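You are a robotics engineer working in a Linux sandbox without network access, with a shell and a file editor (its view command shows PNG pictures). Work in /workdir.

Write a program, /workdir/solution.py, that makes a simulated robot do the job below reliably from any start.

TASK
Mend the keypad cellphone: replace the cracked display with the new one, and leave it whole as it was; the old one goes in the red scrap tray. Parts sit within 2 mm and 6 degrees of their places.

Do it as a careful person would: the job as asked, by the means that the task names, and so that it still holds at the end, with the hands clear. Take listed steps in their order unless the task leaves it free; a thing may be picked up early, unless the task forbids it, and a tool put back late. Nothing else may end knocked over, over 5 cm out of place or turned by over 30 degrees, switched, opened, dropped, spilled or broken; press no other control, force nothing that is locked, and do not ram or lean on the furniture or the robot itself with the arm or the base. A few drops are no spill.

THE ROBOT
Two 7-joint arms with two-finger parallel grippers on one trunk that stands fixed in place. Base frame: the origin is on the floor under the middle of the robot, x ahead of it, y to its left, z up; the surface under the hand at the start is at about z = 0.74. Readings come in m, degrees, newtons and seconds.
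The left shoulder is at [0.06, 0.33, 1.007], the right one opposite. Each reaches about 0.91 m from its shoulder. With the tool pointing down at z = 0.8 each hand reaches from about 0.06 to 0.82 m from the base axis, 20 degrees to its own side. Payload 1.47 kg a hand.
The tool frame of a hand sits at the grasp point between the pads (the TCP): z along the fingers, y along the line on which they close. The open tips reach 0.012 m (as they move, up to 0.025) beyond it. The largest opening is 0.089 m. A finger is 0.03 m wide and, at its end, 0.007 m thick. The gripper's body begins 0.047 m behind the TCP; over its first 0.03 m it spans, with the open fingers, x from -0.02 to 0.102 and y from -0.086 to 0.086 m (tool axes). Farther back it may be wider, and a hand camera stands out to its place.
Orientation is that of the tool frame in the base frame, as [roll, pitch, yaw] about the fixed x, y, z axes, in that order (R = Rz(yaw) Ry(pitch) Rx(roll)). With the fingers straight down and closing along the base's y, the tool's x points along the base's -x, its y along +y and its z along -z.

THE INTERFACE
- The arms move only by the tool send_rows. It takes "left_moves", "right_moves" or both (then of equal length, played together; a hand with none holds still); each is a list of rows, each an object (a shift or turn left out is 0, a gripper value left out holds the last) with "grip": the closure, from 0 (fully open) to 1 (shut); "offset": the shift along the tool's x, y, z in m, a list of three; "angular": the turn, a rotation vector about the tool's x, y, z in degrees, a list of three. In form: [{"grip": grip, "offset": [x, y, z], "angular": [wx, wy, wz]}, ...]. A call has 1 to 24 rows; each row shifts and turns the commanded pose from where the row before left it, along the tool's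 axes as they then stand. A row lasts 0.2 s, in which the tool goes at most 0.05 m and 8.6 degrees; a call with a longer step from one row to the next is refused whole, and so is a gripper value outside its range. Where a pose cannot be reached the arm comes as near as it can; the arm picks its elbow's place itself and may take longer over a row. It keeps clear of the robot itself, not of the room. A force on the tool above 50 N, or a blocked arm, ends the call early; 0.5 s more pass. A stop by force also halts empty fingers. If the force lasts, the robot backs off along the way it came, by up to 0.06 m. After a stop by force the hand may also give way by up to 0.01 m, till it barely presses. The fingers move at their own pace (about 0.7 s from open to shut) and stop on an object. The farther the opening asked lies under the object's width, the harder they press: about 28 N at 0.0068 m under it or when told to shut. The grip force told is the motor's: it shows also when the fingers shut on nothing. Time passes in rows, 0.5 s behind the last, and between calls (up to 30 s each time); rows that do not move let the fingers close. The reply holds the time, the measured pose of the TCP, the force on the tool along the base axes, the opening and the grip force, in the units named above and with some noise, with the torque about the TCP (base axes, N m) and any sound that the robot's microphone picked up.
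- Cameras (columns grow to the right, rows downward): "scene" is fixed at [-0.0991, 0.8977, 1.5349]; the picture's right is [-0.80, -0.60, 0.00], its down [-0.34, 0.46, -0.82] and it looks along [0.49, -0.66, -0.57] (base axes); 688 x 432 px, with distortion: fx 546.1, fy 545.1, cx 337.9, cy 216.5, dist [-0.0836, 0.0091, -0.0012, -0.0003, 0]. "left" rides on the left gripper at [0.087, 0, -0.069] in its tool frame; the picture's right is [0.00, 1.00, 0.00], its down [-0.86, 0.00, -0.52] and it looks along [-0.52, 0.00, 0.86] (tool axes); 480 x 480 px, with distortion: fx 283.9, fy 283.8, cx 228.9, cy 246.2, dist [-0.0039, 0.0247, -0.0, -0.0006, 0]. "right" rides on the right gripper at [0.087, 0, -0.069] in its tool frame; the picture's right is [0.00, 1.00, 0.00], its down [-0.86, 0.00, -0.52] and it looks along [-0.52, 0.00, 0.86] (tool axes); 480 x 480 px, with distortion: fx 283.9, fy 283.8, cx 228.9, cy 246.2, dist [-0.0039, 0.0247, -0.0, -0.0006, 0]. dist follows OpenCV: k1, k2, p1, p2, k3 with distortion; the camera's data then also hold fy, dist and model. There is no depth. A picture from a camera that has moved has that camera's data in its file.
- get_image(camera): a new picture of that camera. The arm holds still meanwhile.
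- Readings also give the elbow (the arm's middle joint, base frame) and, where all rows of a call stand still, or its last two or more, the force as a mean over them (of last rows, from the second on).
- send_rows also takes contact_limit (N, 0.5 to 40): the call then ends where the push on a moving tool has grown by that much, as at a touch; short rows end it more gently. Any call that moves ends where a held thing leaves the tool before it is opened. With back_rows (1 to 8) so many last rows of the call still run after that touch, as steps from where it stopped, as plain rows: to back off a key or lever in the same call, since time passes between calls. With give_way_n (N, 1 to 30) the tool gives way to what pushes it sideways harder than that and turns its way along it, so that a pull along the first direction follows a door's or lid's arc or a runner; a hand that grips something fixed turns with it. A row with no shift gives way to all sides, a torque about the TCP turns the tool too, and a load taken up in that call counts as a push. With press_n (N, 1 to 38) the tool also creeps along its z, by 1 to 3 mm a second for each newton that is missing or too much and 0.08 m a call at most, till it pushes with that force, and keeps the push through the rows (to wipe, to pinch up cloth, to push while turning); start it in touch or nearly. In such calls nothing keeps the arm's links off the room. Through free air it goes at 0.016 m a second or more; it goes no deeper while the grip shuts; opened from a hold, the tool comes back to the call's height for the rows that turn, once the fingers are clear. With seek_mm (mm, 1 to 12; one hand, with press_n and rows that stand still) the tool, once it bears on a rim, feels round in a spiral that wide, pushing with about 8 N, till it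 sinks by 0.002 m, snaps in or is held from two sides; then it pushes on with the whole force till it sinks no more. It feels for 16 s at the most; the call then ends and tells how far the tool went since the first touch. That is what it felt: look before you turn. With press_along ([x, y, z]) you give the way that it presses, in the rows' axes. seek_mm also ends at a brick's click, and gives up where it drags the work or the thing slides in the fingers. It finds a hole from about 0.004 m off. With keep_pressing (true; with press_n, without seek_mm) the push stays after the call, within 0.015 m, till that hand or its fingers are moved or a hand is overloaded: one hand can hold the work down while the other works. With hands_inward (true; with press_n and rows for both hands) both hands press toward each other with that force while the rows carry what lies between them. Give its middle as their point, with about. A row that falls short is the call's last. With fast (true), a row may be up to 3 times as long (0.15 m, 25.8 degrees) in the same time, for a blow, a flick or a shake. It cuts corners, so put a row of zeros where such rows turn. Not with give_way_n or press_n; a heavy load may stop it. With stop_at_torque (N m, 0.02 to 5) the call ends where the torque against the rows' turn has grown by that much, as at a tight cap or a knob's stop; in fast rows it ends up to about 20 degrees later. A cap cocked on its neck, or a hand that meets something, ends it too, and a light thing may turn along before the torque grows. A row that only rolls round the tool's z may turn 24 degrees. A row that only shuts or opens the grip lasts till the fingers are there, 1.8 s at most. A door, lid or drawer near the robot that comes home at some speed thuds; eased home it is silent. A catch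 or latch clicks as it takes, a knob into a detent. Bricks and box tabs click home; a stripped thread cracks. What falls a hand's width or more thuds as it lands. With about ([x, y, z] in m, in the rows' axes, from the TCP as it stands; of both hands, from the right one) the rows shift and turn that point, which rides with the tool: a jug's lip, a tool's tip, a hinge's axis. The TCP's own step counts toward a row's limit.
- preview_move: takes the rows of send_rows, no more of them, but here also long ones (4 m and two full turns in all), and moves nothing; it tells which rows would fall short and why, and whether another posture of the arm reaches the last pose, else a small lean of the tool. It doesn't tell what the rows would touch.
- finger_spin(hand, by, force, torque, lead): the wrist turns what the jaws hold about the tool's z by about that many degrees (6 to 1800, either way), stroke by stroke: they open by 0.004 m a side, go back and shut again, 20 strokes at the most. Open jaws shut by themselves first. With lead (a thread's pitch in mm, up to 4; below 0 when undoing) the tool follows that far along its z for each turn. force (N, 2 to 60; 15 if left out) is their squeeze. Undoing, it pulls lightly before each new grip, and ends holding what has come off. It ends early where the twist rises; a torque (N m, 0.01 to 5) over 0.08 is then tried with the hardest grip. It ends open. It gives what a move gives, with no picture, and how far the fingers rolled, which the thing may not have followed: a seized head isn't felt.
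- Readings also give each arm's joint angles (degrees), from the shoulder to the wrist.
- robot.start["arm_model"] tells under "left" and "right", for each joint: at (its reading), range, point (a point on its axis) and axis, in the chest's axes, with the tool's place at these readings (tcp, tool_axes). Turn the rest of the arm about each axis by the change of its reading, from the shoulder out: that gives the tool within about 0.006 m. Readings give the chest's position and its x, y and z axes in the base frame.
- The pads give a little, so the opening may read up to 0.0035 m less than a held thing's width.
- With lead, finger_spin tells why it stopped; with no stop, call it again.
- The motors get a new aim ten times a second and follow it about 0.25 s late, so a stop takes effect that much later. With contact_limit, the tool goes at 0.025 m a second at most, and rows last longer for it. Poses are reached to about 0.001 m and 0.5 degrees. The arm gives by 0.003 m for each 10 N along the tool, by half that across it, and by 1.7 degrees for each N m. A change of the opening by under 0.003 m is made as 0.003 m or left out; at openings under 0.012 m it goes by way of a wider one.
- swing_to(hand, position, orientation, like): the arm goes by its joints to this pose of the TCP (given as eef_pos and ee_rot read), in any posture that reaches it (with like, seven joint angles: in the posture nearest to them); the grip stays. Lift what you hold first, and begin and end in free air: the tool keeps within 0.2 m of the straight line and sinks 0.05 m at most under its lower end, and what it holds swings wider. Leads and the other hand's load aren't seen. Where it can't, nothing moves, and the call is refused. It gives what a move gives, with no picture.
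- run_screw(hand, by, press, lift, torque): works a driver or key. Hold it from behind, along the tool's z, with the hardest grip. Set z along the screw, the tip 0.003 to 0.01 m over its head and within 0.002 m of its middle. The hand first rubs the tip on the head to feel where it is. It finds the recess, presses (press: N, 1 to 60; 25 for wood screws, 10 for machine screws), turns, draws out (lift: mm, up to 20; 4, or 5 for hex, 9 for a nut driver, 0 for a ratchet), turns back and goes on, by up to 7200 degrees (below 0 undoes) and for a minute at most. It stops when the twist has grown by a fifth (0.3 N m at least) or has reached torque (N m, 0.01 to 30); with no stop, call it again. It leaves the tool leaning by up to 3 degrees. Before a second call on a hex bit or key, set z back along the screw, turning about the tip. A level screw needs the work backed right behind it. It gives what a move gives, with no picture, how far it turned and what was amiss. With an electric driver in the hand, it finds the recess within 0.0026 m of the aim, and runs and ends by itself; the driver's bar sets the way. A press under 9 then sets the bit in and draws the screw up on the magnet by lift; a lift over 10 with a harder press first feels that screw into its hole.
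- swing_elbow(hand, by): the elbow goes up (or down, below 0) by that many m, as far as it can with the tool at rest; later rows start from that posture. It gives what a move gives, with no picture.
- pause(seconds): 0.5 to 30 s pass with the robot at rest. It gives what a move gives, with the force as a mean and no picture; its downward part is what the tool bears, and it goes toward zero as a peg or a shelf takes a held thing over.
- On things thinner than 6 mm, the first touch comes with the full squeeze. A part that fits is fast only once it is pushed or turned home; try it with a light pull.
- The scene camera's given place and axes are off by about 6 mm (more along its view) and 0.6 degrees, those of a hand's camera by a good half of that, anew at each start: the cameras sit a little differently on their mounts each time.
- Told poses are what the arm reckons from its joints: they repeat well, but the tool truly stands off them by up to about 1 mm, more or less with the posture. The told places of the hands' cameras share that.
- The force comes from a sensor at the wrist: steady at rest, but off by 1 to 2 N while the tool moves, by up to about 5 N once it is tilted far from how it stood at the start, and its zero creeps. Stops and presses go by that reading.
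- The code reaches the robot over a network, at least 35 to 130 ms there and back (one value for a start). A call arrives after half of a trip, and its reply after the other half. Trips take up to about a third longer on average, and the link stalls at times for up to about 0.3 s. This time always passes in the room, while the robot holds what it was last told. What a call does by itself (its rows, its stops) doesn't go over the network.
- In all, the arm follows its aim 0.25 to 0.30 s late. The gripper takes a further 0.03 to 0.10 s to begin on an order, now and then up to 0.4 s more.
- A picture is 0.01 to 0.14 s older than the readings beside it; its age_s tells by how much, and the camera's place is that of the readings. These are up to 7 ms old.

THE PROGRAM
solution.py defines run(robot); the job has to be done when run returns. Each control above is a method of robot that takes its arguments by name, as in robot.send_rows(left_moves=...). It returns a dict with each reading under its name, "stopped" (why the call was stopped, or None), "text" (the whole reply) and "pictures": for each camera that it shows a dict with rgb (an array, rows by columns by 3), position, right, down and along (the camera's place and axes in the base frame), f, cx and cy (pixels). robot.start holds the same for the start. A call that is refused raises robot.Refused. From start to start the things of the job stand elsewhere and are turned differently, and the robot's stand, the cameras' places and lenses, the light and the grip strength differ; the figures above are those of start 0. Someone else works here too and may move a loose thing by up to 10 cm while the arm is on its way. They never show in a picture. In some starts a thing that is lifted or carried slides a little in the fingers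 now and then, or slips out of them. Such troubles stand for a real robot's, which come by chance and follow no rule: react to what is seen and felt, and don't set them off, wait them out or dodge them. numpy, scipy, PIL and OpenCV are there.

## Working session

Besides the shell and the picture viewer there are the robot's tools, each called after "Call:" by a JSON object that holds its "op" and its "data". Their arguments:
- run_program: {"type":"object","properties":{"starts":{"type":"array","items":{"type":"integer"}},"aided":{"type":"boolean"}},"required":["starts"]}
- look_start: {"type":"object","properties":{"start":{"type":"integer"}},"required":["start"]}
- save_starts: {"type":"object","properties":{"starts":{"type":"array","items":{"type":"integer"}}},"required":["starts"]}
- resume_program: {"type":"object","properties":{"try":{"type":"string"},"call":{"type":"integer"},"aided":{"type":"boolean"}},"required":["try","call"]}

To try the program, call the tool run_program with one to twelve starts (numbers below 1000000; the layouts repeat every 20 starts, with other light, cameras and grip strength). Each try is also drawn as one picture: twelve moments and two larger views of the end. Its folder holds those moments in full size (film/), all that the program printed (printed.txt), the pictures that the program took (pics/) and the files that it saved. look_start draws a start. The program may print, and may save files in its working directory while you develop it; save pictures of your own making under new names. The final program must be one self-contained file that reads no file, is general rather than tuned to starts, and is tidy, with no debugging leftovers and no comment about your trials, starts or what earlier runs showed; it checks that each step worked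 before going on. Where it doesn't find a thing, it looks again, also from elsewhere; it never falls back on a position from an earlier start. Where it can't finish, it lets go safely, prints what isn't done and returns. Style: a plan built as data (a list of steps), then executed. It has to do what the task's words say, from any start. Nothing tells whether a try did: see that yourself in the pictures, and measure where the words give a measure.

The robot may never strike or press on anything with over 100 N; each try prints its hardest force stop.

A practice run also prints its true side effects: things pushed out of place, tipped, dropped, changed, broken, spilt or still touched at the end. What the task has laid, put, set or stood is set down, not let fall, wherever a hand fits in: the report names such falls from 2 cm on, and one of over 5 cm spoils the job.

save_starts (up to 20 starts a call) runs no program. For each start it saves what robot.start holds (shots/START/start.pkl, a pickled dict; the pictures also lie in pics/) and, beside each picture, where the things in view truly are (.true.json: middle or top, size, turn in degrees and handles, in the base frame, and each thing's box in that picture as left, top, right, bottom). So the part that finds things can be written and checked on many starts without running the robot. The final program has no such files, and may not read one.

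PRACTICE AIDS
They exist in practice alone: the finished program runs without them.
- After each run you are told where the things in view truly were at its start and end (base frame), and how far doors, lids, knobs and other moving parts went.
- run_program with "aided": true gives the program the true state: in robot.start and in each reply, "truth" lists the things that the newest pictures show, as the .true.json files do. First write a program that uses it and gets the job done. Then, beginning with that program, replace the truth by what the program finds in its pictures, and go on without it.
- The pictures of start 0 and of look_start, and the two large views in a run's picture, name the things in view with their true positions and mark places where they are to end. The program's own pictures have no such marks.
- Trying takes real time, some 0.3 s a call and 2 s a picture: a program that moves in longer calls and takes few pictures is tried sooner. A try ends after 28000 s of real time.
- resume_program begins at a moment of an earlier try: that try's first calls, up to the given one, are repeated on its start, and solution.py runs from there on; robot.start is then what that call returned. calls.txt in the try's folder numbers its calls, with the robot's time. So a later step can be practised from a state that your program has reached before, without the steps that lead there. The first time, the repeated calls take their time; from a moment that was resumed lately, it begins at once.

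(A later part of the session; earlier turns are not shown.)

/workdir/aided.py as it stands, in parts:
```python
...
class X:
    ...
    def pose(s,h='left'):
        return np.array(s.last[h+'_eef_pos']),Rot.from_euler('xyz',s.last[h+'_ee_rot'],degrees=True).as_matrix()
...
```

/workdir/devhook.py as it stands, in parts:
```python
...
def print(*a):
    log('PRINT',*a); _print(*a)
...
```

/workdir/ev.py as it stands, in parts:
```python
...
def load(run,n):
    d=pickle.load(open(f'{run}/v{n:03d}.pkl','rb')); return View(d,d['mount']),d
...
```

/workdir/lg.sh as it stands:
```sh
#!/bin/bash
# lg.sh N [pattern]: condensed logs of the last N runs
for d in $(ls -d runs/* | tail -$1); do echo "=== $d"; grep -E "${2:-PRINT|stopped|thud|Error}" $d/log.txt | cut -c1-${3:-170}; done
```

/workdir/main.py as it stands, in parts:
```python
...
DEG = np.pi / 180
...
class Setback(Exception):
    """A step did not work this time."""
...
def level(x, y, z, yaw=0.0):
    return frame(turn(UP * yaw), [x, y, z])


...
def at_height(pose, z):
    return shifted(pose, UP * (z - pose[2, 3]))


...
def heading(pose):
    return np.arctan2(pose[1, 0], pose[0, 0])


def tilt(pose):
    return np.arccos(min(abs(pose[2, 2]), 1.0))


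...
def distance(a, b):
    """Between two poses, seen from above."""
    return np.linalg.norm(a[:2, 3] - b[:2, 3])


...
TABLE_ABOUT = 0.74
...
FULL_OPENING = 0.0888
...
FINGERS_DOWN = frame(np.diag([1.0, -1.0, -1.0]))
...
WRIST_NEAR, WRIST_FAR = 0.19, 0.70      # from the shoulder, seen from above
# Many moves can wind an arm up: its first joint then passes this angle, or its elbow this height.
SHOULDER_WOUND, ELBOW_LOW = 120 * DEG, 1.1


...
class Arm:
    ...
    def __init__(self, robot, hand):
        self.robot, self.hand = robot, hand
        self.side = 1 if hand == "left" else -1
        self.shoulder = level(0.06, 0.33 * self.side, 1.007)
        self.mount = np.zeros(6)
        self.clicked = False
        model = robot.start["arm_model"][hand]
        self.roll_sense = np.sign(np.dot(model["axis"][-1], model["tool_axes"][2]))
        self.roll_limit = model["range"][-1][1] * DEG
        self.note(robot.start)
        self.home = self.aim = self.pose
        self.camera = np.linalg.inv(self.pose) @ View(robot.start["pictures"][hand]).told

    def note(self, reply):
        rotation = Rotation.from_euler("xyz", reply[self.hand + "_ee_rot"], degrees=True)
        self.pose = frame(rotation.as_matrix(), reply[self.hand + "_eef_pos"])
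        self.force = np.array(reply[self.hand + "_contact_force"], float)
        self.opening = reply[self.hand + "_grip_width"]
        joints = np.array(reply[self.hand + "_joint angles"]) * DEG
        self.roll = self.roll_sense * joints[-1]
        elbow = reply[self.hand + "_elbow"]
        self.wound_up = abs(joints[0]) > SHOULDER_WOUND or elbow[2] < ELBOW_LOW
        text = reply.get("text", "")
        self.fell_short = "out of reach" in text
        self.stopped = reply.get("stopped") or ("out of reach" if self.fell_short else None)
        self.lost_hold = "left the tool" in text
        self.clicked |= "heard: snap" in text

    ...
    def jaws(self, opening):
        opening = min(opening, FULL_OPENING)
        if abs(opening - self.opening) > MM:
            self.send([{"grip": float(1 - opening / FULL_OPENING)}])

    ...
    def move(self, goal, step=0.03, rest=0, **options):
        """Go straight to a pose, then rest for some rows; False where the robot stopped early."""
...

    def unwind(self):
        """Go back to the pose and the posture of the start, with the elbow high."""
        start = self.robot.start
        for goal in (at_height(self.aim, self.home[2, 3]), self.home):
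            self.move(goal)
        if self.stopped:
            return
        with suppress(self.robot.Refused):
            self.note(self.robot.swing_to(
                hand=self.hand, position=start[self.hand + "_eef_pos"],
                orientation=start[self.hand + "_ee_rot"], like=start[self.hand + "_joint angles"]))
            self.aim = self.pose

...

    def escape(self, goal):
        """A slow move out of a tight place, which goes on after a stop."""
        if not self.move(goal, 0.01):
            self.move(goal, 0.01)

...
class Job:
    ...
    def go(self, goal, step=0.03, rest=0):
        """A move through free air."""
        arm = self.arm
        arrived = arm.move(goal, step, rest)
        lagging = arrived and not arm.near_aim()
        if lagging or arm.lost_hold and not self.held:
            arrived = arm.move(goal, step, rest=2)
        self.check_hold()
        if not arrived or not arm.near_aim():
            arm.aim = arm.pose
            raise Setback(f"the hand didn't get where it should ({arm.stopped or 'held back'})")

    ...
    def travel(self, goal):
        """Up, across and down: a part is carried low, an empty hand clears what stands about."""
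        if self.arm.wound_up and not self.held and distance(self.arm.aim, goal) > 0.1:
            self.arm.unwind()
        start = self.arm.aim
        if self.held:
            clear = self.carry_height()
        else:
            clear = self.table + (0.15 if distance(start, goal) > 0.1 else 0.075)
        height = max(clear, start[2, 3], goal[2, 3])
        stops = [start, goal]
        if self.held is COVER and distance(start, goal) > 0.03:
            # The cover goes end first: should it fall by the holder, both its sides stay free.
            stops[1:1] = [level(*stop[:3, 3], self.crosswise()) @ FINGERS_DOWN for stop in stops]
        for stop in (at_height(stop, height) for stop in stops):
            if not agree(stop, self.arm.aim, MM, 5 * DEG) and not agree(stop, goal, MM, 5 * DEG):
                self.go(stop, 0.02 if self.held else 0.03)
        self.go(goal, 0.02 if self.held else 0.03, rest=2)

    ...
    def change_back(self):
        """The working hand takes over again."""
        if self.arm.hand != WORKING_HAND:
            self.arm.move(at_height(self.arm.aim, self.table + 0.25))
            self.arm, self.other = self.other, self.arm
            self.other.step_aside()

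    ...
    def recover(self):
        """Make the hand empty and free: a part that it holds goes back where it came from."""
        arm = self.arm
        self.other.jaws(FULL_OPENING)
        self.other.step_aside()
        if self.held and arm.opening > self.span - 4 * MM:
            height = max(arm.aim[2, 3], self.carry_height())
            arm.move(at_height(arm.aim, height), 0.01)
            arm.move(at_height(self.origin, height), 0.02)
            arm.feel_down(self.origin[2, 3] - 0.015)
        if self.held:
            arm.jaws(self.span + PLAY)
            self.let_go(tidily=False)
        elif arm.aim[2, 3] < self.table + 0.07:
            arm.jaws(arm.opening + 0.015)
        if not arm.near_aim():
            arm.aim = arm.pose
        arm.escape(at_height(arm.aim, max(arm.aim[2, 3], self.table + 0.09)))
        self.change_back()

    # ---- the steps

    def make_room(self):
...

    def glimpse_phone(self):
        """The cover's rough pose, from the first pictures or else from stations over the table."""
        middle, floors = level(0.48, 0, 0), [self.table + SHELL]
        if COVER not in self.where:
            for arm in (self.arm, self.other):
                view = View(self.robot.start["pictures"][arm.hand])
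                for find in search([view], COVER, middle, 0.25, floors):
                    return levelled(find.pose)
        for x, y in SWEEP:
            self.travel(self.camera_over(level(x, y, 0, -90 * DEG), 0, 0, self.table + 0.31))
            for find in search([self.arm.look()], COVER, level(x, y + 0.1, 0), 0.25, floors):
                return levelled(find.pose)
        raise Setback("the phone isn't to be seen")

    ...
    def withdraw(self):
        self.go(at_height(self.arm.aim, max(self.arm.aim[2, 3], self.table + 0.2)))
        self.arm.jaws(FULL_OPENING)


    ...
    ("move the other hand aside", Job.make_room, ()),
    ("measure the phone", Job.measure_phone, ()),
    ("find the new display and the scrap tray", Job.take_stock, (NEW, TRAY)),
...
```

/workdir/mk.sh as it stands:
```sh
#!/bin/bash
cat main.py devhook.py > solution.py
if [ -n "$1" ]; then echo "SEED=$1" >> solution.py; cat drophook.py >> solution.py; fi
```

```bash
cd /workdir && head -24 runs/047_start519/log.txt | cut -c1-330; echo; awk '/STEP find/{exit} 1' runs/047_start162/log.txt | cut -c1-330; grep -c "out of reach" runs/04[1-7]*/log.txt | grep -v ":0"
```

```text
   posture elbow 1.229 j1 122..122 j2 -41..-41 j3 -90..-90
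STEP move the other hand aside call 0 t 0.0 cpu 0
   posture elbow 1.229 j1 122..122 j2 -41..-41 j3 -90..-90
STEP measure the phone call 1 t 3.2 cpu 0
   see v- cover x1 None 0  [0.28 0.21 0.18] 
   see v- cover x1 [459.05 -33.37 780.01] y-89.88 t0.0 1 q0.98 [0.98 0.98 0.98] 
   unwind [565.1 235.1 991.3] y-179.90 t0.1 True None
   phone [457.37 -33.7  778.89] y-90.06 t0.0 mount [-3.61 -5.93 -3.14] [-0.09  0.03  0.06]
   feel True z 804.2 to 788.7 [0.1 0.2 0.5]
   phone [457.37 -33.7  779.36] y-90.06 t0.0 mount [-3.61 -5.68 -3.54] [-0.09  0.03  0.06]
   posture elbow 1.193 j1 122..168 j2 -47..-26 j3 -117..-90
STEP find the new display and the scrap tray call 23 t 38.5 cpu 6
   unwind [564.8 235.5 991.4] y180.00 t0.0 True None
    [29] t50.1 ['left hand out of reach, approached as far as the arm can: row 13 (row 13: joint 1 at its end (1 is at the shoulder); short by 0.009 m and 2.0 degrees)'] w 0.0887 F [-0.4 -0.2 -0.5]
PRINT find the new display and the scrap tray: the hand didn't get where it should (out of reach)
   posture elbow 1.175 j1 122..176 j2 -57..-36 j3 -111..-80
STEP find the new display and the scrap tray call 30 t 50.9 cpu 6
    [31] t51.8 ['left hand out of reach, approached as far as the arm can: row 1 (row 1: joint 1 at its end (1 is at the shoulder); short by 0.022 m and 4.0 degrees)'] w 0.0887 F [ 0.1  0.1 -0.1]
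PRINT find the new display and the scrap tray: the hand didn't get where it should (out of reach)
   posture elbow 1.188 j1 175..176 j2 -52..-50 j3 -91..-89
STEP find the new display and the scrap tray call 32 t 52.6 cpu 6
    [33] t53.4 ['left hand out of reach, approached as far as the arm can: row 1 (row 1: joint 1 at its end (1 is at the shoulder); short by 0.022 m and 4.0 degrees)'] w 0.0887 F [ 0.2  0.2 -0.1]
PRINT find the new display and the scrap tray: the hand didn't get where it should (out of reach)
   posture elbow 1.188 j1 175..175 j2 -52..-52 j3 -90..-90

   posture elbow 1.302 j1 50..50 j2 -17..-17 j3 -12..-12
STEP move the other hand aside call 0 t 0.0 cpu 0
   posture elbow 1.302 j1 50..50 j2 -17..-17 j3 -12..-12
STEP measure the phone call 1 t 3.2 cpu 0
   see v- cover x1 [579.52 -65.1  780.  ] y-134.63 t0.0 1 q1.00 [1. 1. 1.] 
    [2] t8.9 ['left hand out of reach, approached as far as the arm can: row 9 (row 9: the arm is stretched; short by 0.018 m and 3.0 degrees)'] w 0.0888 F [ 0.4  0.6 -0.1]
PRINT measure the phone: the hand didn't get where it should (out of reach)
   posture elbow 1.156 j1 39..50 j2 -17..50 j3 -12..-10
STEP measure the phone call 3 t 9.7 cpu 4
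   see v6 cover x1 [582.59 -68.24 780.  ] y-135.20 t0.0 1 q1.00 [1. 1. 1.] 
   phone [583.01 -65.08 780.45] y-134.77 t0.0 mount [-0.94  1.65  0.77] [-0.09  0.21 -0.38]
   feel True z 804.8 to 790.3 [0.  0.6 0.7]
   phone [583.01 -65.08 779.96] y-134.77 t0.0 mount [-0.94  1.4   1.18] [-0.09  0.21 -0.38]
   posture elbow 1.143 j1 34..54 j2 11..53 j3 -13..6
runs/041_start19/log.txt:2
runs/047_start162/log.txt:2
runs/047_start519/log.txt:20
```

```bash
cd /workdir; for r in 038 039 040; do echo "== $r"; tail -32 runs/${r}_start5/solution.py | grep -v "^$" | tail -22 | cut -c1-200; cut -c1-260 runs/${r}_start5/printed.txt | head -24; done
```

```text
== 038
            print("Not done: " + "; ".join(name for name, _, _ in PLAN[number:-1]))
            return
    print("The phone is mended.")
def run(robot):
    np.set_printoptions(precision=3, suppress=True, linewidth=200)
    job = Job(robot); job.make_room(); arm = job.arm
    like = robot.start["left_joint angles"]; home = arm.pose
    send = robot.send_rows
    def say(tag):
        print(tag, arm.pose[:3, 3], 'aim', arm.aim[:3, 3], round(heading(arm.pose) / DEG), round(tilt(arm.pose) / DEG), arm.stopped)
    note = arm.note
    def nt(r):
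        note(r); print('   ', [l[:230] for l in r['text'].split('\n') if not l.startswith(('right', 'chest', 'time', 'left_'))], r['left_joint angles'])
    arm.note = nt
    a = level(0.36, -0.2, 1.0, -90 * DEG) @ FINGERS_DOWN
    arm.move(a, rest=2); say('a')
    arm.move(shifted(a, [0, -0.3, 0]), rest=2); say('out')
    arm.move(arm.aim, rest=2); say('null')
    arm.move(a, rest=2); say('back')
    r = robot.swing_to(hand="left", position=robot.start["left_eef_pos"], orientation=robot.start["left_ee_rot"], like=like)
    arm.note(r); arm.aim = arm.pose; say('home')
    arm.move(a, rest=2); say('a')
    ["left joints allow a turn about the tool's z of: [160.0, -210.0]"] [55.7, 27.8, 6.8, 74.2, -3.3, 78.3, -27.6]
a [ 0.36 -0.2   1.  ] aim [ 0.36 -0.2   1.  ] -90 0 None
    ['left hand out of reach, approached as far as the arm can: row 3 (row 3: the arm is stretched; short by 0.011 m and 0.0 degrees)', "left joints allow a turn about the tool's z of: [150.0, -200.0]"] [62.9, 58.5, 4.7, 22.2, -4.1, 99.2, -25.2]
out [ 0.359 -0.28   1.001] aim [ 0.36 -0.5   1.  ] -90 0 None
    ["left joints allow a turn about the tool's z of: [150.0, -200.0]"] [62.9, 58.4, 4.7, 22.3, -4.1, 99.2, -25.2]
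null [ 0.359 -0.28   1.001] aim [ 0.36 -0.5   1.  ] -90 0 None
    ["left joints allow a turn about the tool's z of: [130.0, -220.0]"] [45.0, -8.6, 0.9, 120.8, 0.2, 67.7, -44.2]
back [0.359 0.02  1.   ] aim [ 0.36 -0.2   1.  ] -90 0 None
    [] [38.7, -19.4, -15.4, 121.6, -5.2, 76.9, -154.4]
home [0.42  0.195 1.052] aim [0.42  0.195 1.052] -180 0 None
    ["left joints allow a turn about the tool's z of: [160.0, -210.0]"] [55.8, 27.4, 6.7, 74.9, -3.3, 78.0, -27.9]
a [ 0.358 -0.199  1.   ] aim [ 0.36 -0.2   1.  ] -90 0 None
== 039
        action(job, *arguments)
        return True
    except (Setback, job.robot.Refused) as trouble:
        print(f"{name}: {trouble}")
    with suppress(job.robot.Refused):
        job.recover()
    return False
def run(robot):
    job = Job(robot)
    for number, step in enumerate(PLAN):
        if not any(attempt(job, *step) for _ in range(ATTEMPTS)):
            attempt(job, *PLAN[-1])
            print("Not done: " + "; ".join(name for name, _, _ in PLAN[number:-1]))
            return
    print("The phone is mended.")
def run(robot):
    np.set_printoptions(precision=3, suppress=True, linewidth=200)
    print(robot.start['text'][:1200])
    print(robot.start['left_joint angles'], robot.start['left_elbow'])
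    r = robot.send_rows(left_moves=[{"offset": [0, 0, -0.03]}] * 3)
    print(r['text'][:1200])
    print(robot.start.get('arm_model', {}).get('left', {}).get('range'))
time: 497.8
left_eef_pos: [0.3839, -0.1822, 0.8348]
left_ee_rot: [180.0, -14.5, -90.5]
left_contact_force: [1.0, 0.7, -0.8]
left_ft_torque: [-0.14, 0.14, -0.04]
left_grip_width: 0.0889
left_grip_force: 0.0
left_joint angles: [175.2, -80.4, -90.4, 101.0, -82.1, 73.4, 5.7]
left_elbow: [0.3521, 0.3022, 1.055]
left hand out of reach, approached as far as the arm can: row 2 (row 2: joint 1 at its end (1 is at the shoulder); short by 0.027 m and 0.0 degrees)
right_eef_pos: [0.2492, -0.5497, 0.9962]
right_ee_rot: [180.0, 0.1, -180.0]
right_contact_force: [0.0, 0.3, -0.1]
right_ft_torque: [-0.05, 0.01, -0.02]
right_grip_width: 0.0889
right_grip_force: 0.0
right_joint angles: [41.8, -85.3, -47.4, 138.2, -52.7, 112.8, -170.3]
right_elbow: [-0.13, -0.5521, 1.067]
left joints allow a turn about the tool's z of: [180.0, -170.0]
chest position: [0.0003, 0.0, 1.0071]
chest axes: [[1.0, 0.0, 0.0], [0.0, 1.0, 0.0], [0.0, 0.0, 1.0]]
[175.2, -80.4, -90.4, 101.0, -82.1, 73.4, 5.7] [0.3521, 0.3022, 1.055]
time: 499.1
left_eef_pos: [0.3834, -0.1596, 0.922]
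== 040
        return True
    except (Setback, job.robot.Refused) as trouble:
        print(f"{name}: {trouble}")
    with suppress(job.robot.Refused):
        job.recover()
    return False
def run(robot):
    job = Job(robot)
    for number, step in enumerate(PLAN):
        if not any(attempt(job, *step) for _ in range(ATTEMPTS)):
            attempt(job, *PLAN[-1])
            print("Not done: " + "; ".join(name for name, _, _ in PLAN[number:-1]))
            return
    print("The phone is mended.")
def run(robot):
    def say(r): print(r['time'], r['left_eef_pos'], r['left_ee_rot'], r['left_joint angles'], r['left_elbow'], [l[:200] for l in r['text'].split('\n') if not l.startswith(('right', 'chest', 'time', 'l
    say(robot.start)
    for by in (0.3, 0.3, 0.05):
        try: say(robot.swing_elbow(hand='left', by=by))
        except robot.Refused as e: print('refused', e)
    say(robot.send_rows(left_moves=[{"offset": [0.02, 0, 0]}] * 3))
    say(robot.send_rows(left_moves=[{"offset": [-0.03, 0, -0.01]}] * 8))
497.8 [0.3839, -0.1822, 0.8348] [180.0, -14.5, -90.5] [175.2, -80.4, -90.4, 101.0, -82.1, 73.4, 5.7] [0.3521, 0.3022, 1.055] ['left hand out of reach, approached as far as the arm can: row 2 (row 2: joint 1 at its end (1 is at the shoulder); short by 0.027 m a
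498.8 [0.3839, -0.1817, 0.8353] [-179.9, -14.4, -90.1] [175.2, -78.8, -91.5, 101.1, -80.9, 72.1, 6.1] [0.3511, 0.302, 1.0631] ['left hand out of reach, approached as far as the arm can: row 1']
499.7 [0.3837, -0.1817, 0.8352] [-179.9, -14.4, -90.1] [175.2, -78.8, -91.5, 101.1, -80.9, 72.1, 6.1] [0.351, 0.3023, 1.0619] ['left hand out of reach, approached as far as the arm can: row 1']
500.6 [0.3837, -0.1817, 0.8353] [-179.9, -14.4, -90.1] [175.2, -78.8, -91.5, 101.1, -80.9, 72.1, 6.1] [0.351, 0.3023, 1.0619] ['left hand out of reach, approached as far as the arm can: row 1']
501.5 [0.3837, -0.1817, 0.8352] [-179.9, -14.4, -90.1] [175.2, -78.8, -91.5, 101.1, -80.9, 72.1, 6.1] [0.351, 0.3023, 1.0619] ['left hand out of reach, approached as far as the arm can: row 1 (row 1: joint 1 at its end (1 is at the shoulder); short by 0.02 m a
503.9 [0.3844, 0.0712, 0.853] [-179.9, -14.4, -90.2] [124.4, -80.8, -80.8, 139.0, -75.6, 74.7, -6.4] [0.265, 0.538, 1.0621] ["left joints allow a turn about the tool's z of: [170.0, -240.0]"]
```

```bash
cd /workdir && ls shots | tr '\n' ' '; python3 - <<'EOF'
import pickle,glob,numpy as np
np.set_printoptions(precision=3,suppress=True,linewidth=200)
for f in sorted(glob.glob('shots/*/start.pkl'),key=lambda f:int(f.split('/')[1])):
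    s=pickle.load(open(f,'rb')); print(f.split('/')[1],s['left_eef_pos'],s['left_joint angles'],s['left_elbow'][2],'|',s['right_eef_pos'],s['right_joint angles'])
for h in ('left','right'):
    m=s['arm_model'][h]
    for k in m: print(h,k,np.array(m[k]).round(3).tolist())
EOF
```

```text
0 1 10 11 12 13 14 15 16 17 18 19 2 3 4 5 6 7 8 9 0 [0.3608, 0.1518, 1.0954] [61.3, -27.4, -23.1, 119.4, -10.4, 86.1, -138.7] 1.2888 | [0.4375, -0.152, 1.0696] [86.1, -21.1, -50.8, 112.3, -16.4, 81.6, -140.3]
1 [0.4415, 0.1391, 0.9976] [40.0, -9.5, -12.6, 121.9, -2.2, 67.4, -151.5] 1.304 | [0.4519, -0.2635, 0.9925] [91.8, -46.2, -63.3, 125.2, -40.7, 82.2, -135.5]
2 [0.4264, 0.1789, 1.0442] [53.4, -18.2, -26.7, 120.6, -8.4, 75.9, -150.1] 1.3 | [0.4322, -0.1667, 1.0749] [65.4, -17.8, -35.3, 113.7, -10.3, 81.1, -146.9]
3 [0.421, 0.1936, 1.015] [38.1, -18.4, -15.3, 126.9, -5.0, 70.9, -154.6] 1.301 | [0.4466, -0.1203, 1.0427] [42.8, -7.9, -13.3, 112.9, -1.9, 74.8, -150.1]
4 [0.4159, 0.2044, 1.0365] [38.2, -20.6, -16.0, 125.2, -5.7, 74.7, -155.1] 1.2989 | [0.3615, -0.1486, 1.0964] [57.9, -26.3, -20.4, 119.0, -8.9, 85.8, -140.2]
5 [0.4202, 0.195, 1.0524] [38.5, -19.1, -15.2, 121.4, -5.1, 77.1, -154.7] 1.2999 | [0.438, -0.1506, 0.9959] [83.5, -18.8, -52.2, 123.4, -15.8, 69.0, -141.5]
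6 [0.4289, 0.1749, 1.047] [39.5, -16.0, -14.5, 119.8, -4.1, 75.7, -153.4] 1.3029 | [0.4078, -0.2188, 1.0427] [78.3, -35.9, -46.3, 125.1, -25.3, 82.2, -138.2]
7 [0.3728, 0.2741, 1.0825] [74.4, -47.7, -40.5, 124.6, -28.8, 94.6, -138.0] 1.234 | [0.3841, -0.0747, 1.0553] [42.9, -13.1, -4.1, 116.2, -1.0, 76.8, -141.0]
8 [0.3604, 0.1517, 1.0891] [61.5, -27.7, -23.3, 120.6, -10.6, 85.1, -138.5] 1.2889 | [0.3942, -0.2412, 1.0917] [76.5, -39.2, -42.0, 119.5, -25.0, 91.6, -139.2]
9 [0.4542, 0.0887, 1.0147] [28.6, -2.9, 2.8, 112.3, 0.1, 70.6, -148.6] 1.3019 | [0.4201, -0.3472, 1.0128] [65.6, -43.2, -52.0, 129.6, -33.0, 81.9, -152.2]
10 [0.4306, 0.1697, 1.0122] [39.2, -14.6, -14.2, 124.2, -3.8, 70.0, -153.3] 1.303 | [0.3705, -0.1265, 1.0722] [61.6, -23.0, -22.9, 120.2, -8.9, 81.3, -138.3]
11 [0.4337, 0.1611, 1.0129] [39.5, -13.4, -13.8, 123.0, -3.3, 69.9, -153.0] 1.3041 | [0.4251, -0.1846, 1.0461] [82.9, -28.6, -49.2, 120.3, -21.8, 80.0, -138.7]
12 [0.3806, 0.092, 1.0767] [49.9, -15.8, -11.4, 114.9, -3.1, 80.6, -140.5] 1.3029 | [0.4776, -0.3067, 1.0298] [68.7, -23.2, -55.8, 118.3, -19.7, 76.1, -160.0]
13 [0.352, 0.1716, 1.0979] [52.5, -29.7, -17.5, 121.6, -8.6, 87.0, -142.5] 1.2862 | [0.4493, -0.1108, 1.0294] [35.3, -6.2, -5.6, 113.5, -0.7, 72.7, -150.1]
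14 [0.4262, 0.2554, 1.0983] [56.0, -25.6, -34.3, 115.1, -14.1, 86.5, -154.7] 1.2899 | [0.4529, -0.0963, 1.0479] [30.6, -4.4, 0.2, 108.5, 0.0, 75.9, -149.2]
15 [0.4366, 0.2362, 1.0373] [71.5, -27.9, -46.9, 122.4, -20.3, 78.3, -147.5] 1.283 | [0.4405, -0.142, 1.0192] [83.4, -17.4, -50.9, 119.1, -14.0, 72.5, -141.9]
16 [0.4564, 0.2645, 1.0221] [74.6, -28.2, -54.2, 122.1, -23.2, 76.4, -150.3] 1.28 | [0.3759, -0.1118, 1.082] [48.0, -18.7, -11.1, 116.5, -3.5, 81.9, -141.9]
17 [0.4265, 0.1785, 1.0349] [39.2, -16.4, -14.7, 122.1, -4.3, 74.0, -153.7] 1.3021 | [0.4336, -0.1629, 1.0474] [85.5, -23.8, -51.1, 117.2, -18.8, 78.9, -139.3]
18 [0.3692, 0.1307, 1.0794] [61.1, -23.6, -22.5, 119.5, -8.9, 82.5, -138.5] 1.2949 | [0.4253, -0.2501, 1.0948] [90.6, -43.4, -51.6, 113.6, -32.7, 95.8, -135.6]
19 [0.424, 0.1857, 1.0094] [76.4, -25.4, -46.7, 126.1, -19.0, 72.8, -141.6] 1.2872 | [0.4323, -0.1664, 1.0512] [85.0, -24.5, -50.6, 117.1, -19.1, 79.7, -139.2]
left at [76.36, -25.38, -46.73, 126.11, -19.05, 72.81, -141.57]
left range [[-175.0, 175.0], [-116.0, 118.0], [-175.0, 175.0], [-3.0, 181.0], [-175.0, 175.0], [-95.0, 178.0], [-175.0, 175.0]]
left point [[0.06, 0.33, 0.0], [0.06, 0.33, 0.0], [0.03, 0.452, 0.265], [0.075, 0.43, 0.28], [0.364, 0.233, 0.249], [0.364, 0.233, 0.249], [0.424, 0.186, 0.152]]
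left axis [[0.0, 0.0, -1.0], [0.972, 0.236, 0.0], [0.101, -0.417, -0.904], [0.511, 0.801, -0.312], [-0.749, 0.593, 0.295], [0.62, 0.784, -0.0], [-0.0, 0.001, 1.0]]Traceback (most recent call last):
  File "<stdin>", line 7, in <module>
numpy._core._exceptions._UFuncOutputCastingError: Cannot cast ufunc 'multiply' output from dtype('float64') to dtype('bool') with casting rule 'same_kind'
```

Call:
{"op": "save_starts", "data": {"starts": [1000,1001,1002,1003,1004,1005,1006,1007,1008,1009,1010,1011,1012,1013,1014,1015,1016,1017,1018,1019]}}

```text
shots/1000: start.pkl, pics/000_scene.true.json, pics/000_right.true.json, pics/000_left.true.json
shots/1001: start.pkl, pics/000_scene.true.json, pics/000_right.true.json, pics/000_left.true.json
shots/1002: start.pkl, pics/000_scene.true.json, pics/000_right.true.json, pics/000_left.true.json
shots/1003: start.pkl, pics/000_scene.true.json, pics/000_right.true.json, pics/000_left.true.json
shots/1004: start.pkl, pics/000_scene.true.json, pics/000_right.true.json, pics/000_left.true.json
shots/1005: start.pkl, pics/000_scene.true.json, pics/000_right.true.json, pics/000_left.true.json
shots/1006: start.pkl, pics/000_scene.true.json, pics/000_right.true.json, pics/000_left.true.json
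shots/1007: start.pkl, pics/000_scene.true.json, pics/000_right.true.json, pics/000_left.true.json
shots/1008: start.pkl, pics/000_scene.true.json, pics/000_right.true.json, pics/000_left.true.json
shots/1009: start.pkl, pics/000_scene.true.json, pics/000_right.true.json, pics/000_left.true.json
shots/1010: start.pkl, pics/000_scene.true.json, pics/000_right.true.json, pics/000_left.true.json
shots/1011: start.pkl, pics/000_scene.true.json, pics/000_right.true.json, pics/000_left.true.json
shots/1012: start.pkl, pics/000_scene.true.json, pics/000_right.true.json, pics/000_left.true.json
shots/1013: start.pkl, pics/000_scene.true.json, pics/000_right.true.json, pics/000_left.true.json
shots/1014: start.pkl, pics/000_scene.true.json, pics/000_right.true.json, pics/000_left.true.json
shots/1015: start.pkl, pics/000_scene.true.json, pics/000_right.true.json, pics/000_left.true.json
shots/1016: start.pkl, pics/000_scene.true.json, pics/000_right.true.json, pics/000_left.true.json
shots/1017: start.pkl, pics/000_scene.true.json, pics/000_right.true.json, pics/000_left.true.json
shots/1018: start.pkl, pics/000_scene.true.json, pics/000_right.true.json, pics/000_left.true.json
shots/1019: start.pkl, pics/000_scene.true.json, pics/000_right.true.json, pics/000_left.true.json
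```

Call:
{"op": "save_starts", "data": {"starts": [1020,1021,1022,1023,1024,1025,1026,1027,1028,1029,1030,1031,1032,1033,1034,1035,1036,1037,1038,1039]}}

```text
shots/1020: start.pkl, pics/000_scene.true.json, pics/000_right.true.json, pics/000_left.true.json
shots/1021: start.pkl, pics/000_scene.true.json, pics/000_right.true.json, pics/000_left.true.json
shots/1022: start.pkl, pics/000_scene.true.json, pics/000_right.true.json, pics/000_left.true.json
shots/1023: start.pkl, pics/000_scene.true.json, pics/000_right.true.json, pics/000_left.true.json
shots/1024: start.pkl, pics/000_scene.true.json, pics/000_right.true.json, pics/000_left.true.json
shots/1025: start.pkl, pics/000_scene.true.json, pics/000_right.true.json, pics/000_left.true.json
shots/1026: start.pkl, pics/000_scene.true.json, pics/000_right.true.json, pics/000_left.true.json
shots/1027: start.pkl, pics/000_scene.true.json, pics/000_right.true.json, pics/000_left.true.json
shots/1028: start.pkl, pics/000_scene.true.json, pics/000_right.true.json, pics/000_left.true.json
shots/1029: start.pkl, pics/000_scene.true.json, pics/000_right.true.json, pics/000_left.true.json
shots/1030: start.pkl, pics/000_scene.true.json, pics/000_right.true.json, pics/000_left.true.json
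shots/1031: start.pkl, pics/000_scene.true.json, pics/000_right.true.json, pics/000_left.true.json
shots/1032: start.pkl, pics/000_scene.true.json, pics/000_right.true.json, pics/000_left.true.json
shots/1033: start.pkl, pics/000_scene.true.json, pics/000_right.true.json, pics/000_left.true.json
shots/1034: start.pkl, pics/000_scene.true.json, pics/000_right.true.json, pics/000_left.true.json
shots/1035: start.pkl, pics/000_scene.true.json, pics/000_right.true.json, pics/000_left.true.json
shots/1036: start.pkl, pics/000_scene.true.json, pics/000_right.true.json, pics/000_left.true.json
shots/1037: start.pkl, pics/000_scene.true.json, pics/000_right.true.json, pics/000_left.true.json
shots/1038: start.pkl, pics/000_scene.true.json, pics/000_right.true.json, pics/000_left.true.json
shots/1039: start.pkl, pics/000_scene.true.json, pics/000_right.true.json, pics/000_left.true.json
```

```bash
cd /workdir && python3 - <<'EOF'
import pickle,glob,numpy as np
np.set_printoptions(precision=2,suppress=True,linewidth=200)
for f in sorted(glob.glob('shots/10??/start.pkl')):
    s=pickle.load(open(f,'rb')); o=[f.split('/')[1]]
    for h in ('left','right'):
        j=s[h+'_joint angles']; o+=[np.array(s[h+'_eef_pos']),'%4.0f'%s[h+'_ee_rot'][2],'j %4.0f %4.0f %4.0f j7 %4.0f |'%(*j[:3],j[6])]
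    print(*o)
EOF
grep -h posture runs/04[23]*/log.txt | awk '{split($9,a,"\\.\\."); print a[1]}' | sort -n | awk '{printf "%s ",$1}'
```

```text
1000 [0.41 0.22 1.04]  180 j   37  -24  -16 j7 -156 | [ 0.38 -0.1   1.09] -180 j   51  -18  -13 j7 -141 |
1001 [0.43 0.16 1.02] -180 j   40  -14  -14 j7 -153 | [ 0.43 -0.17  1.07]  180 j   84  -24  -49 j7 -140 |
1002 [0.45 0.11 1.01]  180 j   37   -6   -7 j7 -150 | [ 0.43 -0.17  1.04] -180 j   66  -18  -36 j7 -146 |
1003 [0.43 0.18 1.01] -180 j   39  -16  -15 j7 -154 | [ 0.43 -0.17  1.07]  180 j   84  -25  -49 j7 -140 |
1004 [0.4  0.22 1.1 ] -180 j   36  -23  -15 j7 -157 | [ 0.42 -0.19  1.04] -180 j   82  -31  -48 j7 -138 |
1005 [0.39 0.24 1.07] -180 j   65  -35  -36 j7 -145 | [ 0.43 -0.16  1.05]  180 j   85  -24  -51 j7 -139 |
1006 [0.44 0.14 1.02] -180 j   40  -10  -13 j7 -152 | [ 0.41 -0.22  1.09]  180 j   79  -34  -44 j7 -140 |
1007 [0.36 0.29 1.09] -180 j   64  -45  -36 j7 -144 | [ 0.39 -0.06  1.07] -180 j   35  -10    4 j7 -141 |
1008 [0.43 0.18 1.04] -180 j   39  -17  -15 j7 -154 | [ 0.39 -0.25  1.09] -180 j   76  -40  -42 j7 -139 |
1009 [0.49 0.08 1.02]  180 j   14    4   17 j7 -149 | [ 0.38 -0.27  1.1 ]  180 j   74  -45  -40 j7 -139 |
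1010 [0.36 0.16 1.09]  180 j   62  -29  -24 j7 -139 | [ 0.37 -0.12  1.09] -180 j   60  -21  -21 j7 -139 |
1011 [0.37 0.14 1.09]  180 j   61  -24  -22 j7 -139 | [ 0.43 -0.18  1.08]  180 j   83  -28  -47 j7 -140 |
1012 [0.45 0.11 1.04]  180 j   27   -7    2 j7 -151 | [ 0.35 -0.17  1.09]  180 j   63  -31  -25 j7 -138 |
1013 [0.41 0.21 1.08]  180 j   37  -22  -15 j7 -156 | [ 0.44 -0.14  1.02] -180 j   54  -10  -25 j7 -149 |
1014 [0.4  0.23 1.08] -180 j   36  -24  -15 j7 -157 | [ 0.38 -0.1   1.07]  180 j   49  -18  -11 j7 -141 |
1015 [0.36 0.14 1.08]  180 j   61  -26  -23 j7 -138 | [ 0.42 -0.2   1.06] -180 j   80  -32  -46 j7 -139 |
1016 [0.4  0.23 1.08]  180 j   83  -42  -46 j7 -135 | [ 0.45 -0.12  1.04]  180 j   45   -8  -16 j7 -150 |
1017 [0.54 0.32 1.  ] -180 j  103  -40  -81 j7 -149 | [ 0.42 -0.19  1.05] -180 j   83  -29  -49 j7 -139 |
1018 [0.37 0.14 1.08] -180 j   61  -26  -23 j7 -138 | [ 0.47 -0.27  1.01]  180 j   92  -41  -65 j7 -141 |
1019 [0.45 0.12 1.02] -180 j   41   -7  -12 j7 -150 | [ 0.41 -0.21  1.09]  180 j   79  -33  -44 j7 -140 |
1020 [0.46 0.27 1.02] -180 j   83  -34  -60 j7 -146 | [ 0.44 -0.13  1.02] -180 j   54  -10  -25 j7 -149 |
1021 [0.44 0.14 1.05] -180 j   45  -11  -17 j7 -151 | [ 0.41 -0.21  1.03] -180 j   80  -34  -48 j7 -138 |
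1022 [0.42 0.19 1.02]  180 j   73  -24  -43 j7 -143 | [ 0.43 -0.17  1.07] -180 j   66  -19  -36 j7 -147 |
1023 [0.4  0.23 1.04]  180 j   37  -25  -17 j7 -157 | [ 0.37 -0.12  1.08] -180 j   62  -22  -22 j7 -138 |
1024 [0.43 0.17 1.07] -180 j   39  -15  -14 j7 -153 | [ 0.43 -0.17  1.07] -180 j   84  -25  -49 j7 -140 |
1025 [0.54 0.32 0.99]  180 j  104  -40  -82 j7 -148 | [ 0.44 -0.14  0.99] -180 j   53  -10  -24 j7 -150 |
1026 [0.38 0.09 1.09] -180 j   50  -15  -11 j7 -141 | [ 0.41 -0.22  1.09] -180 j   78  -34  -44 j7 -140 |
1027 [0.47 0.34 1.02] -180 j   72  -31  -60 j7 -157 | [ 0.37 -0.11  1.09]  180 j   48  -19  -11 j7 -142 |
1028 [0.38 0.1  1.07] -180 j   44  -17   -7 j7 -142 | [ 0.4  -0.23  1.09] -180 j   77  -38  -43 j7 -139 |
1029 [0.53 0.09 1.02] -180 j    3   11   26 j7 -149 | [ 0.39 -0.25  1.1 ]  180 j   76  -40  -41 j7 -139 |
1030 [0.4  0.23 1.07] -180 j   64  -32  -36 j7 -146 | [ 0.37 -0.12  1.08] -180 j   62  -21  -22 j7 -138 |
1031 [0.43 0.18 1.07] -180 j   39  -16  -14 j7 -154 | [ 0.44 -0.15  1.  ]  180 j   83  -18  -52 j7 -142 |
1032 [0.38 0.09 1.09]  180 j   38  -14   -1 j7 -143 | [ 0.5  -0.32  1.01]  180 j   77  -22  -67 j7 -162 |
1033 [0.43 0.18 1.05] -180 j   40  -16  -14 j7 -153 | [ 0.42 -0.2   1.02]  180 j   80  -30  -49 j7 -139 |
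1034 [0.47 0.25 1.  ]  180 j   89  -30  -65 j7 -145 | [ 0.47 -0.15  0.99] -180 j  103  -21  -71 j7 -139 |
1035 [0.43 0.24 1.04] -180 j   71  -30  -47 j7 -147 | [ 0.43 -0.18  1.02] -180 j   82  -26  -50 j7 -140 |
1036 [0.46 0.26 1.02]  180 j   76  -27  -56 j7 -151 | [ 0.45 -0.12  1.05] -180 j   43   -8  -14 j7 -150 |
1037 [0.43 0.18 1.04] -180 j   39  -16  -15 j7 -154 | [ 0.42 -0.19  1.05] -180 j   82  -29  -48 j7 -139 |
1038 [0.44 0.15 0.99] -180 j   40  -11  -13 j7 -152 | [ 0.4  -0.24  1.06] -180 j   76  -39  -44 j7 -139 |
1039 [0.44 0.13 1.01] -180 j   47   -9  -18 j7 -150 | [ 0.41 -0.22  1.05] -180 j   79  -35  -46 j7 -138 |
-169 -128 -127 -127 -124 -123 -123 -122 -120 -116 -116 -116 -116 -115 -115 -115 -115 -110 -109 -105 -103 -101 -89 -88 -81 -80 -79 -74 -71 -70 -67 -63 -62 -60 -60 -58 -56 -56 -56 -56 -54 -53 -53 -53 -53 -52 -50 -48 -48 -48 -47 -47 -47 -47 -47 -47 -47 -47 -47 -46 -46 -44 -44 -43 -42 -40 -40 -40 -37 -37 -35 -35 -35 -35 -35 -35 -34 -34 -34 -34 -34 -34 -34 -33 -32 -31 -31 -31 -30 -28 -27 -27 -27 -26 -26 -26 -25 -25 -25 -24 -23 -23 -23 -22 -22 -21 -15 -15 -15 -15 -15 -15 -15 -13 -13 -11 -11 -11 -8 -4 -4 0 4 
```

```bash
cd /workdir && cp main.py main_v10.py && cat > edit14.py <<'EOF'
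s = open('main.py').read()
def rep(a, b, n=1):
    global s
    assert s.count(a) == n, (s.count(a), a)
    s = s.replace(a, b)
rep('''# Many moves can wind an arm up: its first joint then passes this angle, or its elbow this height.
SHOULDER_WOUND, ELBOW_LOW = 120 * DEG, 1.1
''','''REST = (0.42, 0.12, 1.08)       # the left hand's place in free air, the right one's mirrored
ELBOW_UP = [30, -10, 0, 110, 0, 80, -150]       # the joint angles there, with room to either side
WOUND = (120 * DEG, 80 * DEG)   # past these, the first and the third joint are near their ends
OVER_ALL = 0.2                  # at this height over the table the hand clears what stands about
''')
rep('''        self.home = self.aim = self.pose
''','''        self.aim = self.pose
''')
rep('''        elbow = reply[self.hand + "_elbow"]
        self.wound_up = abs(joints[0]) > SHOULDER_WOUND or elbow[2] < ELBOW_LOW
''','''        self.wound_up = any(abs(joints[[0, 2]]) > WOUND)
''')
a=s.index('    def unwind(self):'); b=s.index('    def escape(self, goal):')
s=s[:a]+'''    def swing(self, goal, **posture):
        """Go to a pose by the joints, in whatever posture reaches it."""
        angles = Rotation.from_matrix(goal[:3, :3]).as_euler("xyz", degrees=True)
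        with suppress(self.robot.Refused):
            self.note(self.robot.swing_to(hand=self.hand, position=goal[:3, 3].tolist(),
                                          orientation=angles.tolist(), **posture))
            self.aim = self.pose

    def unwind(self):
        """Go to the rest pose and bring the elbow up, away from the ends of the joints."""
        x, y, z = REST
        rest = level(x, y * self.side, z, np.pi) @ FINGERS_DOWN
        if self.aim[2, 3] < TABLE_ABOUT + OVER_ALL:
            self.move(at_height(self.aim, TABLE_ABOUT + OVER_ALL))
        self.move(rest)
        if self.pose[2, 3] > TABLE_ABOUT + OVER_ALL - 0.01:
            self.swing(rest, like=ELBOW_UP)

    def step_aside(self):
        """Draw back and go out of the other arm's way; whether that worked."""
        aside = level(0.25, 0.55 * self.side, self.aim[2, 3], heading(self.aim)) @ FINGERS_DOWN
        if distance(self.pose, aside) > 0.03:
            if tilt(self.aim) > 45 * DEG:
                self.escape(self.aim @ level(0, 0, -0.06))
            if not self.move(aside) and self.fell_short:
                self.swing(aside)
        return distance(self.pose, aside) <= 0.03

'''+s[b:]
rep('''        height = max(clear, start[2, 3], goal[2, 3])
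''','''        height = max(clear, goal[2, 3], min(start[2, 3], self.table + OVER_ALL))
''')
rep('''        for stop in (at_height(stop, height) for stop in stops):
''','''        for stop in (at_height(stop, max(height, stop[2, 3])) for stop in stops):
''')
rep('''        arm = self.arm
        self.other.jaws(FULL_OPENING)
''','''        arm, cornered = self.arm, self.arm.fell_short
        self.other.jaws(FULL_OPENING)
''')
rep('''        arm.escape(at_height(arm.aim, max(arm.aim[2, 3], self.table + 0.09)))
        self.change_back()
''','''        arm.escape(at_height(arm.aim, max(arm.aim[2, 3], self.table + 0.09)))
        self.change_back()
        if cornered:
            self.arm.unwind()
''')
rep('''    def glimpse_phone(self):''','''    def raise_elbow(self):
        self.arm.unwind()
        if self.arm.wound_up:
            raise Setback("the arm's joints are near their ends")

    def glimpse_phone(self):''')
rep('''    ("measure the phone", Job''','''    ("raise the working arm's elbow", Job.raise_elbow, ()),
    ("measure the phone", Job''')
rep("max(self.arm.aim[2, 3], self.table + 0.2)))\n        self.arm.jaws","max(self.arm.aim[2, 3], self.table + OVER_ALL)))\n        self.arm.jaws")
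open('main.py','w').write(s)
EOF
python3 edit14.py && awk 'length>100{printf "%d(%d):%s\n",NR,length,$0}' main.py; python3 unused.py; ./mk.sh; cat > post.sh <<'EOF'
#!/bin/bash
./lg.sh $1 "posture|unwind|out of reach" 120 | awk '/===/{printf "\n%s: ",$2} /posture/{printf "%s/%s ",$5,$9} /unwind/{printf "UNWIND "} /\[.*out of reach/{printf "SHORT "}'; echo
EOF
chmod +x post.sh
```

```text
once ['run', '__post_init__']
misfit free ['sightings', 'top']
inside free ['points']
```

Call:
{"op": "run_program", "data": {"starts": [519,162,1034,1025,393,1032], "aided": true}}

```text
start 519: the program ran to its end; ended at 401 s after 295 calls; force stops 0; side effects: none; picture: runs/050_start519/film.png
truly, at the start (base frame, m): new display middle [0.328, 0.165, 0.755], turned -99.0 degrees; steel display retainer middle [0.458, -0.007, 0.775], turned -90.0 degrees; blue keypad cover middle [0.458, -0.033, 0.777], turned -90.0 degrees; cracked display middle [0.458, -0.007, 0.775], turned -90.0 degrees; red scrap tray top [0.463, -0.201, 0.744], turned -90.0 degrees; screen spray bottle middle [0.473, 0.28, 0.797], turned -90.0 degrees; red scrap tray middle [0.463, -0.201, 0.752], turned -90.0 degrees; small parts board middle [0.399, 0.154, 0.746], turned -99.0 degrees; teal spray cap middle [0.328, 0.282, 0.758], turned 90.0 degrees; keypad cellphone leaflet middle [0.719, -0.037, 0.873], turned -85.0 degrees
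truly, at the end (base frame, m): new display middle [0.458, -0.006, 0.775], turned -90.0 degrees; steel display retainer middle [0.458, -0.007, 0.775], turned -90.0 degrees; blue keypad cover middle [0.458, -0.033, 0.777], turned -90.0 degrees; cracked display middle [0.462, -0.201, 0.746], turned -90.0 degrees; red scrap tray top [0.463, -0.201, 0.744], turned -90.0 degrees; small parts board middle [0.399, 0.154, 0.746], turned -99.0 degrees; red scrap tray middle [0.463, -0.201, 0.752], turned -90.0 degrees; keypad cellphone leaflet middle [0.719, -0.037, 0.873], turned -85.0 degrees; screen spray bottle middle [0.473, 0.28, 0.797], turned -90.0 degrees; black spray nozzle middle [0.393, 0.285, 0.748], turned 90.0 degrees; teal spray cap middle [0.328, 0.282, 0.758], turned 90.0 degrees
snap on the retainer: the retainer has been moved
The phone is mended.

start 162: the program ran to its end; ended at 393 s after 295 calls; force stops 0; side effects: none; picture: runs/050_start162/film.png
truly, at the start (base frame, m): new display middle [0.639, 0.175, 0.755], turned -133.0 degrees; blue keypad cover middle [0.583, -0.064, 0.777], turned -135.0 degrees; cracked display middle [0.602, -0.046, 0.775], turned -135.0 degrees; red scrap tray top [0.468, -0.187, 0.744], turned -135.0 degrees; red scrap tray middle [0.468, -0.187, 0.752], turned -135.0 degrees; keypad cellphone leaflet middle [0.761, -0.265, 0.873], turned -142.0 degrees
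truly, at the end (base frame, m): new display middle [0.602, -0.046, 0.775], turned -135.0 degrees; steel display retainer middle [0.602, -0.046, 0.775], turned -135.0 degrees; blue keypad cover middle [0.583, -0.064, 0.777], turned -135.0 degrees; cracked display middle [0.469, -0.186, 0.746], turned -135.0 degrees; red scrap tray top [0.468, -0.187, 0.744], turned -135.0 degrees; small parts board middle [0.691, 0.126, 0.746], turned -133.0 degrees; red scrap tray middle [0.468, -0.187, 0.752], turned -135.0 degrees; keypad cellphone leaflet middle [0.761, -0.265, 0.873], turned -142.0 degrees; screen spray bottle middle [0.815, 0.146, 0.797], turned -135.0 degrees; black spray nozzle middle [0.762, 0.206, 0.748], turned 45.0 degrees; teal spray cap middle [0.714, 0.25, 0.758], turned 45.0 degrees
The phone is mended.

start 1034: the program ran to its end; ended at 524 s after 333 calls; force stops 0; side effects: none; picture: runs/050_start1034/film.png
truly, at the start (base frame, m): new display middle [0.313, 0.221, 0.755], turned -74.0 degrees; steel display retainer middle [0.408, 0.093, 0.775], turned -90.0 degrees; blue keypad cover middle [0.408, 0.067, 0.777], turned -90.0 degrees; cracked display middle [0.408, 0.093, 0.775], turned -90.0 degrees; red scrap tray top [0.413, -0.101, 0.744], turned -90.0 degrees; screen spray bottle middle [0.423, 0.38, 0.797], turned -90.0 degrees; red scrap tray middle [0.413, -0.101, 0.752], turned -90.0 degrees; small parts board middle [0.382, 0.241, 0.746], turned -74.0 degrees; keypad cellphone leaflet middle [0.688, 0.097, 0.873], turned -96.0 degrees; black spray nozzle middle [0.343, 0.385, 0.748], turned 90.0 degrees; teal spray cap middle [0.278, 0.382, 0.758], turned 90.0 degrees
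truly, at the end (base frame, m): new display middle [0.408, 0.093, 0.775], turned -90.0 degrees; steel display retainer middle [0.408, 0.093, 0.775], turned -90.0 degrees; blue keypad cover middle [0.408, 0.067, 0.777], turned -90.0 degrees; cracked display middle [0.413, -0.1, 0.746], turned -90.0 degrees; red scrap tray top [0.413, -0.101, 0.744], turned -90.0 degrees; small parts board middle [0.382, 0.241, 0.746], turned -74.0 degrees; red scrap tray middle [0.413, -0.101, 0.752], turned -90.0 degrees; keypad cellphone leaflet middle [0.688, 0.097, 0.873], turned -96.0 degrees; screen spray bottle middle [0.423, 0.38, 0.797], turned -90.0 degrees; black spray nozzle middle [0.343, 0.385, 0.748], turned 90.0 degrees; teal spray cap middle [0.278, 0.382, 0.758], turned 90.0 degrees
take off the cover: the cover slipped out of the fingers
snap on the cover: the cover slipped out of the fingers
The phone is mended.

start 1025: the program ran to its end; ended at 364 s after 260 calls; force stops 0; side effects: none; picture: runs/050_start1025/film.png
truly, at the start (base frame, m): new display middle [0.323, 0.197, 0.755], turned -85.0 degrees; steel display retainer middle [0.408, 0.043, 0.775], turned -90.0 degrees; blue keypad cover middle [0.408, 0.017, 0.777], turned -90.0 degrees; cracked display middle [0.408, 0.043, 0.775], turned -90.0 degrees; red scrap tray top [0.413, -0.151, 0.744], turned -90.0 degrees; screen spray bottle middle [0.423, 0.33, 0.797], turned -90.0 degrees; red scrap tray middle [0.413, -0.151, 0.752], turned -90.0 degrees; small parts board middle [0.395, 0.204, 0.746], turned -85.0 degrees; keypad cellphone leaflet middle [0.67, 0.01, 0.873], turned -85.0 degrees; black spray nozzle middle [0.343, 0.335, 0.748], turned 90.0 degrees
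truly, at the end (base frame, m): new display middle [0.408, 0.043, 0.775], turned -90.0 degrees; steel display retainer middle [0.408, 0.043, 0.775], turned -90.0 degrees; blue keypad cover middle [0.408, 0.017, 0.777], turned -90.0 degrees; small parts board middle [0.395, 0.204, 0.746], turned -85.0 degrees; red scrap tray middle [0.413, -0.151, 0.752], turned -90.0 degrees; keypad cellphone leaflet middle [0.67, 0.01, 0.873], turned -85.0 degrees; screen spray bottle middle [0.423, 0.33, 0.797], turned -90.0 degrees; black spray nozzle middle [0.343, 0.335, 0.748], turned 90.0 degrees; teal spray cap middle [0.278, 0.332, 0.758], turned 90.0 degrees
snap on the cover: the cover has been moved
The phone is mended.

start 393: the program ran to its end; ended at 459 s after 330 calls; force stops 0; side effects: none; picture: runs/050_start393/film.png
truly, at the start (base frame, m): blue keypad cover middle [0.408, 0.017, 0.777], turned -90.0 degrees; cracked display middle [0.408, 0.043, 0.775], turned -90.0 degrees; red scrap tray top [0.413, -0.151, 0.744], turned -90.0 degrees; red scrap tray middle [0.413, -0.151, 0.752], turned -90.0 degrees; screen spray bottle middle [0.423, 0.33, 0.797], turned -90.0 degrees; keypad cellphone leaflet middle [0.686, 0.012, 0.873], turned -94.0 degrees; small parts board middle [0.348, 0.183, 0.746], turned -102.0 degrees; teal spray cap middle [0.278, 0.332, 0.758], turned 90.0 degrees
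truly, at the end (base frame, m): new display middle [0.408, 0.043, 0.775], turned -90.0 degrees; steel display retainer middle [0.408, 0.043, 0.775], turned -90.0 degrees; blue keypad cover middle [0.408, 0.017, 0.777], turned -90.0 degrees; small parts board middle [0.348, 0.183, 0.746], turned -102.0 degrees; red scrap tray middle [0.413, -0.151, 0.752], turned -90.0 degrees; keypad cellphone leaflet middle [0.686, 0.012, 0.873], turned -94.0 degrees; screen spray bottle middle [0.423, 0.33, 0.797], turned -90.0 degrees; black spray nozzle middle [0.343, 0.335, 0.748], turned 90.0 degrees; teal spray cap middle [0.278, 0.332, 0.758], turned 90.0 degrees
take off the retainer: the retainer slipped out of the fingers
The phone is mended.

start 1032: the program ran to its end; ended at 378 s after 281 calls; force stops 0; side effects: none; picture: runs/050_start1032/film.png
truly, at the start (base frame, m): new display middle [0.337, 0.106, 0.755], turned -91.0 degrees; blue keypad cover middle [0.408, -0.083, 0.777], turned -90.0 degrees; cracked display middle [0.408, -0.057, 0.775], turned -90.0 degrees; red scrap tray top [0.293, -0.055, 0.744], turned -139.0 degrees; screen spray bottle middle [0.423, 0.23, 0.797], turned -90.0 degrees; small parts board middle [0.409, 0.104, 0.746], turned -91.0 degrees; keypad cellphone leaflet middle [0.665, -0.056, 0.873], turned -94.0 degrees; teal spray cap middle [0.278, 0.232, 0.758], turned 90.0 degrees; black spray nozzle middle [0.343, 0.235, 0.748], turned 90.0 degrees; red scrap tray middle [0.293, -0.055, 0.752], turned -139.0 degrees
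truly, at the end (base frame, m): new display middle [0.408, -0.057, 0.775], turned -90.0 degrees; steel display retainer middle [0.408, -0.057, 0.775], turned -90.0 degrees; blue keypad cover middle [0.408, -0.083, 0.777], turned -90.0 degrees; cracked display middle [0.293, -0.054, 0.746], turned -139.0 degrees; red scrap tray top [0.293, -0.055, 0.744], turned -139.0 degrees; red scrap tray middle [0.293, -0.055, 0.752], turned -139.0 degrees; small parts board middle [0.409, 0.104, 0.746], turned -91.0 degrees; keypad cellphone leaflet middle [0.665, -0.056, 0.873], turned -94.0 degrees; screen spray bottle middle [0.423, 0.23, 0.797], turned -90.0 degrees; black spray nozzle middle [0.343, 0.235, 0.748], turned 90.0 degrees; teal spray cap middle [0.278, 0.232, 0.758], turned 90.0 degrees
snap on the retainer: the retainer has been moved
The phone is mended.
```

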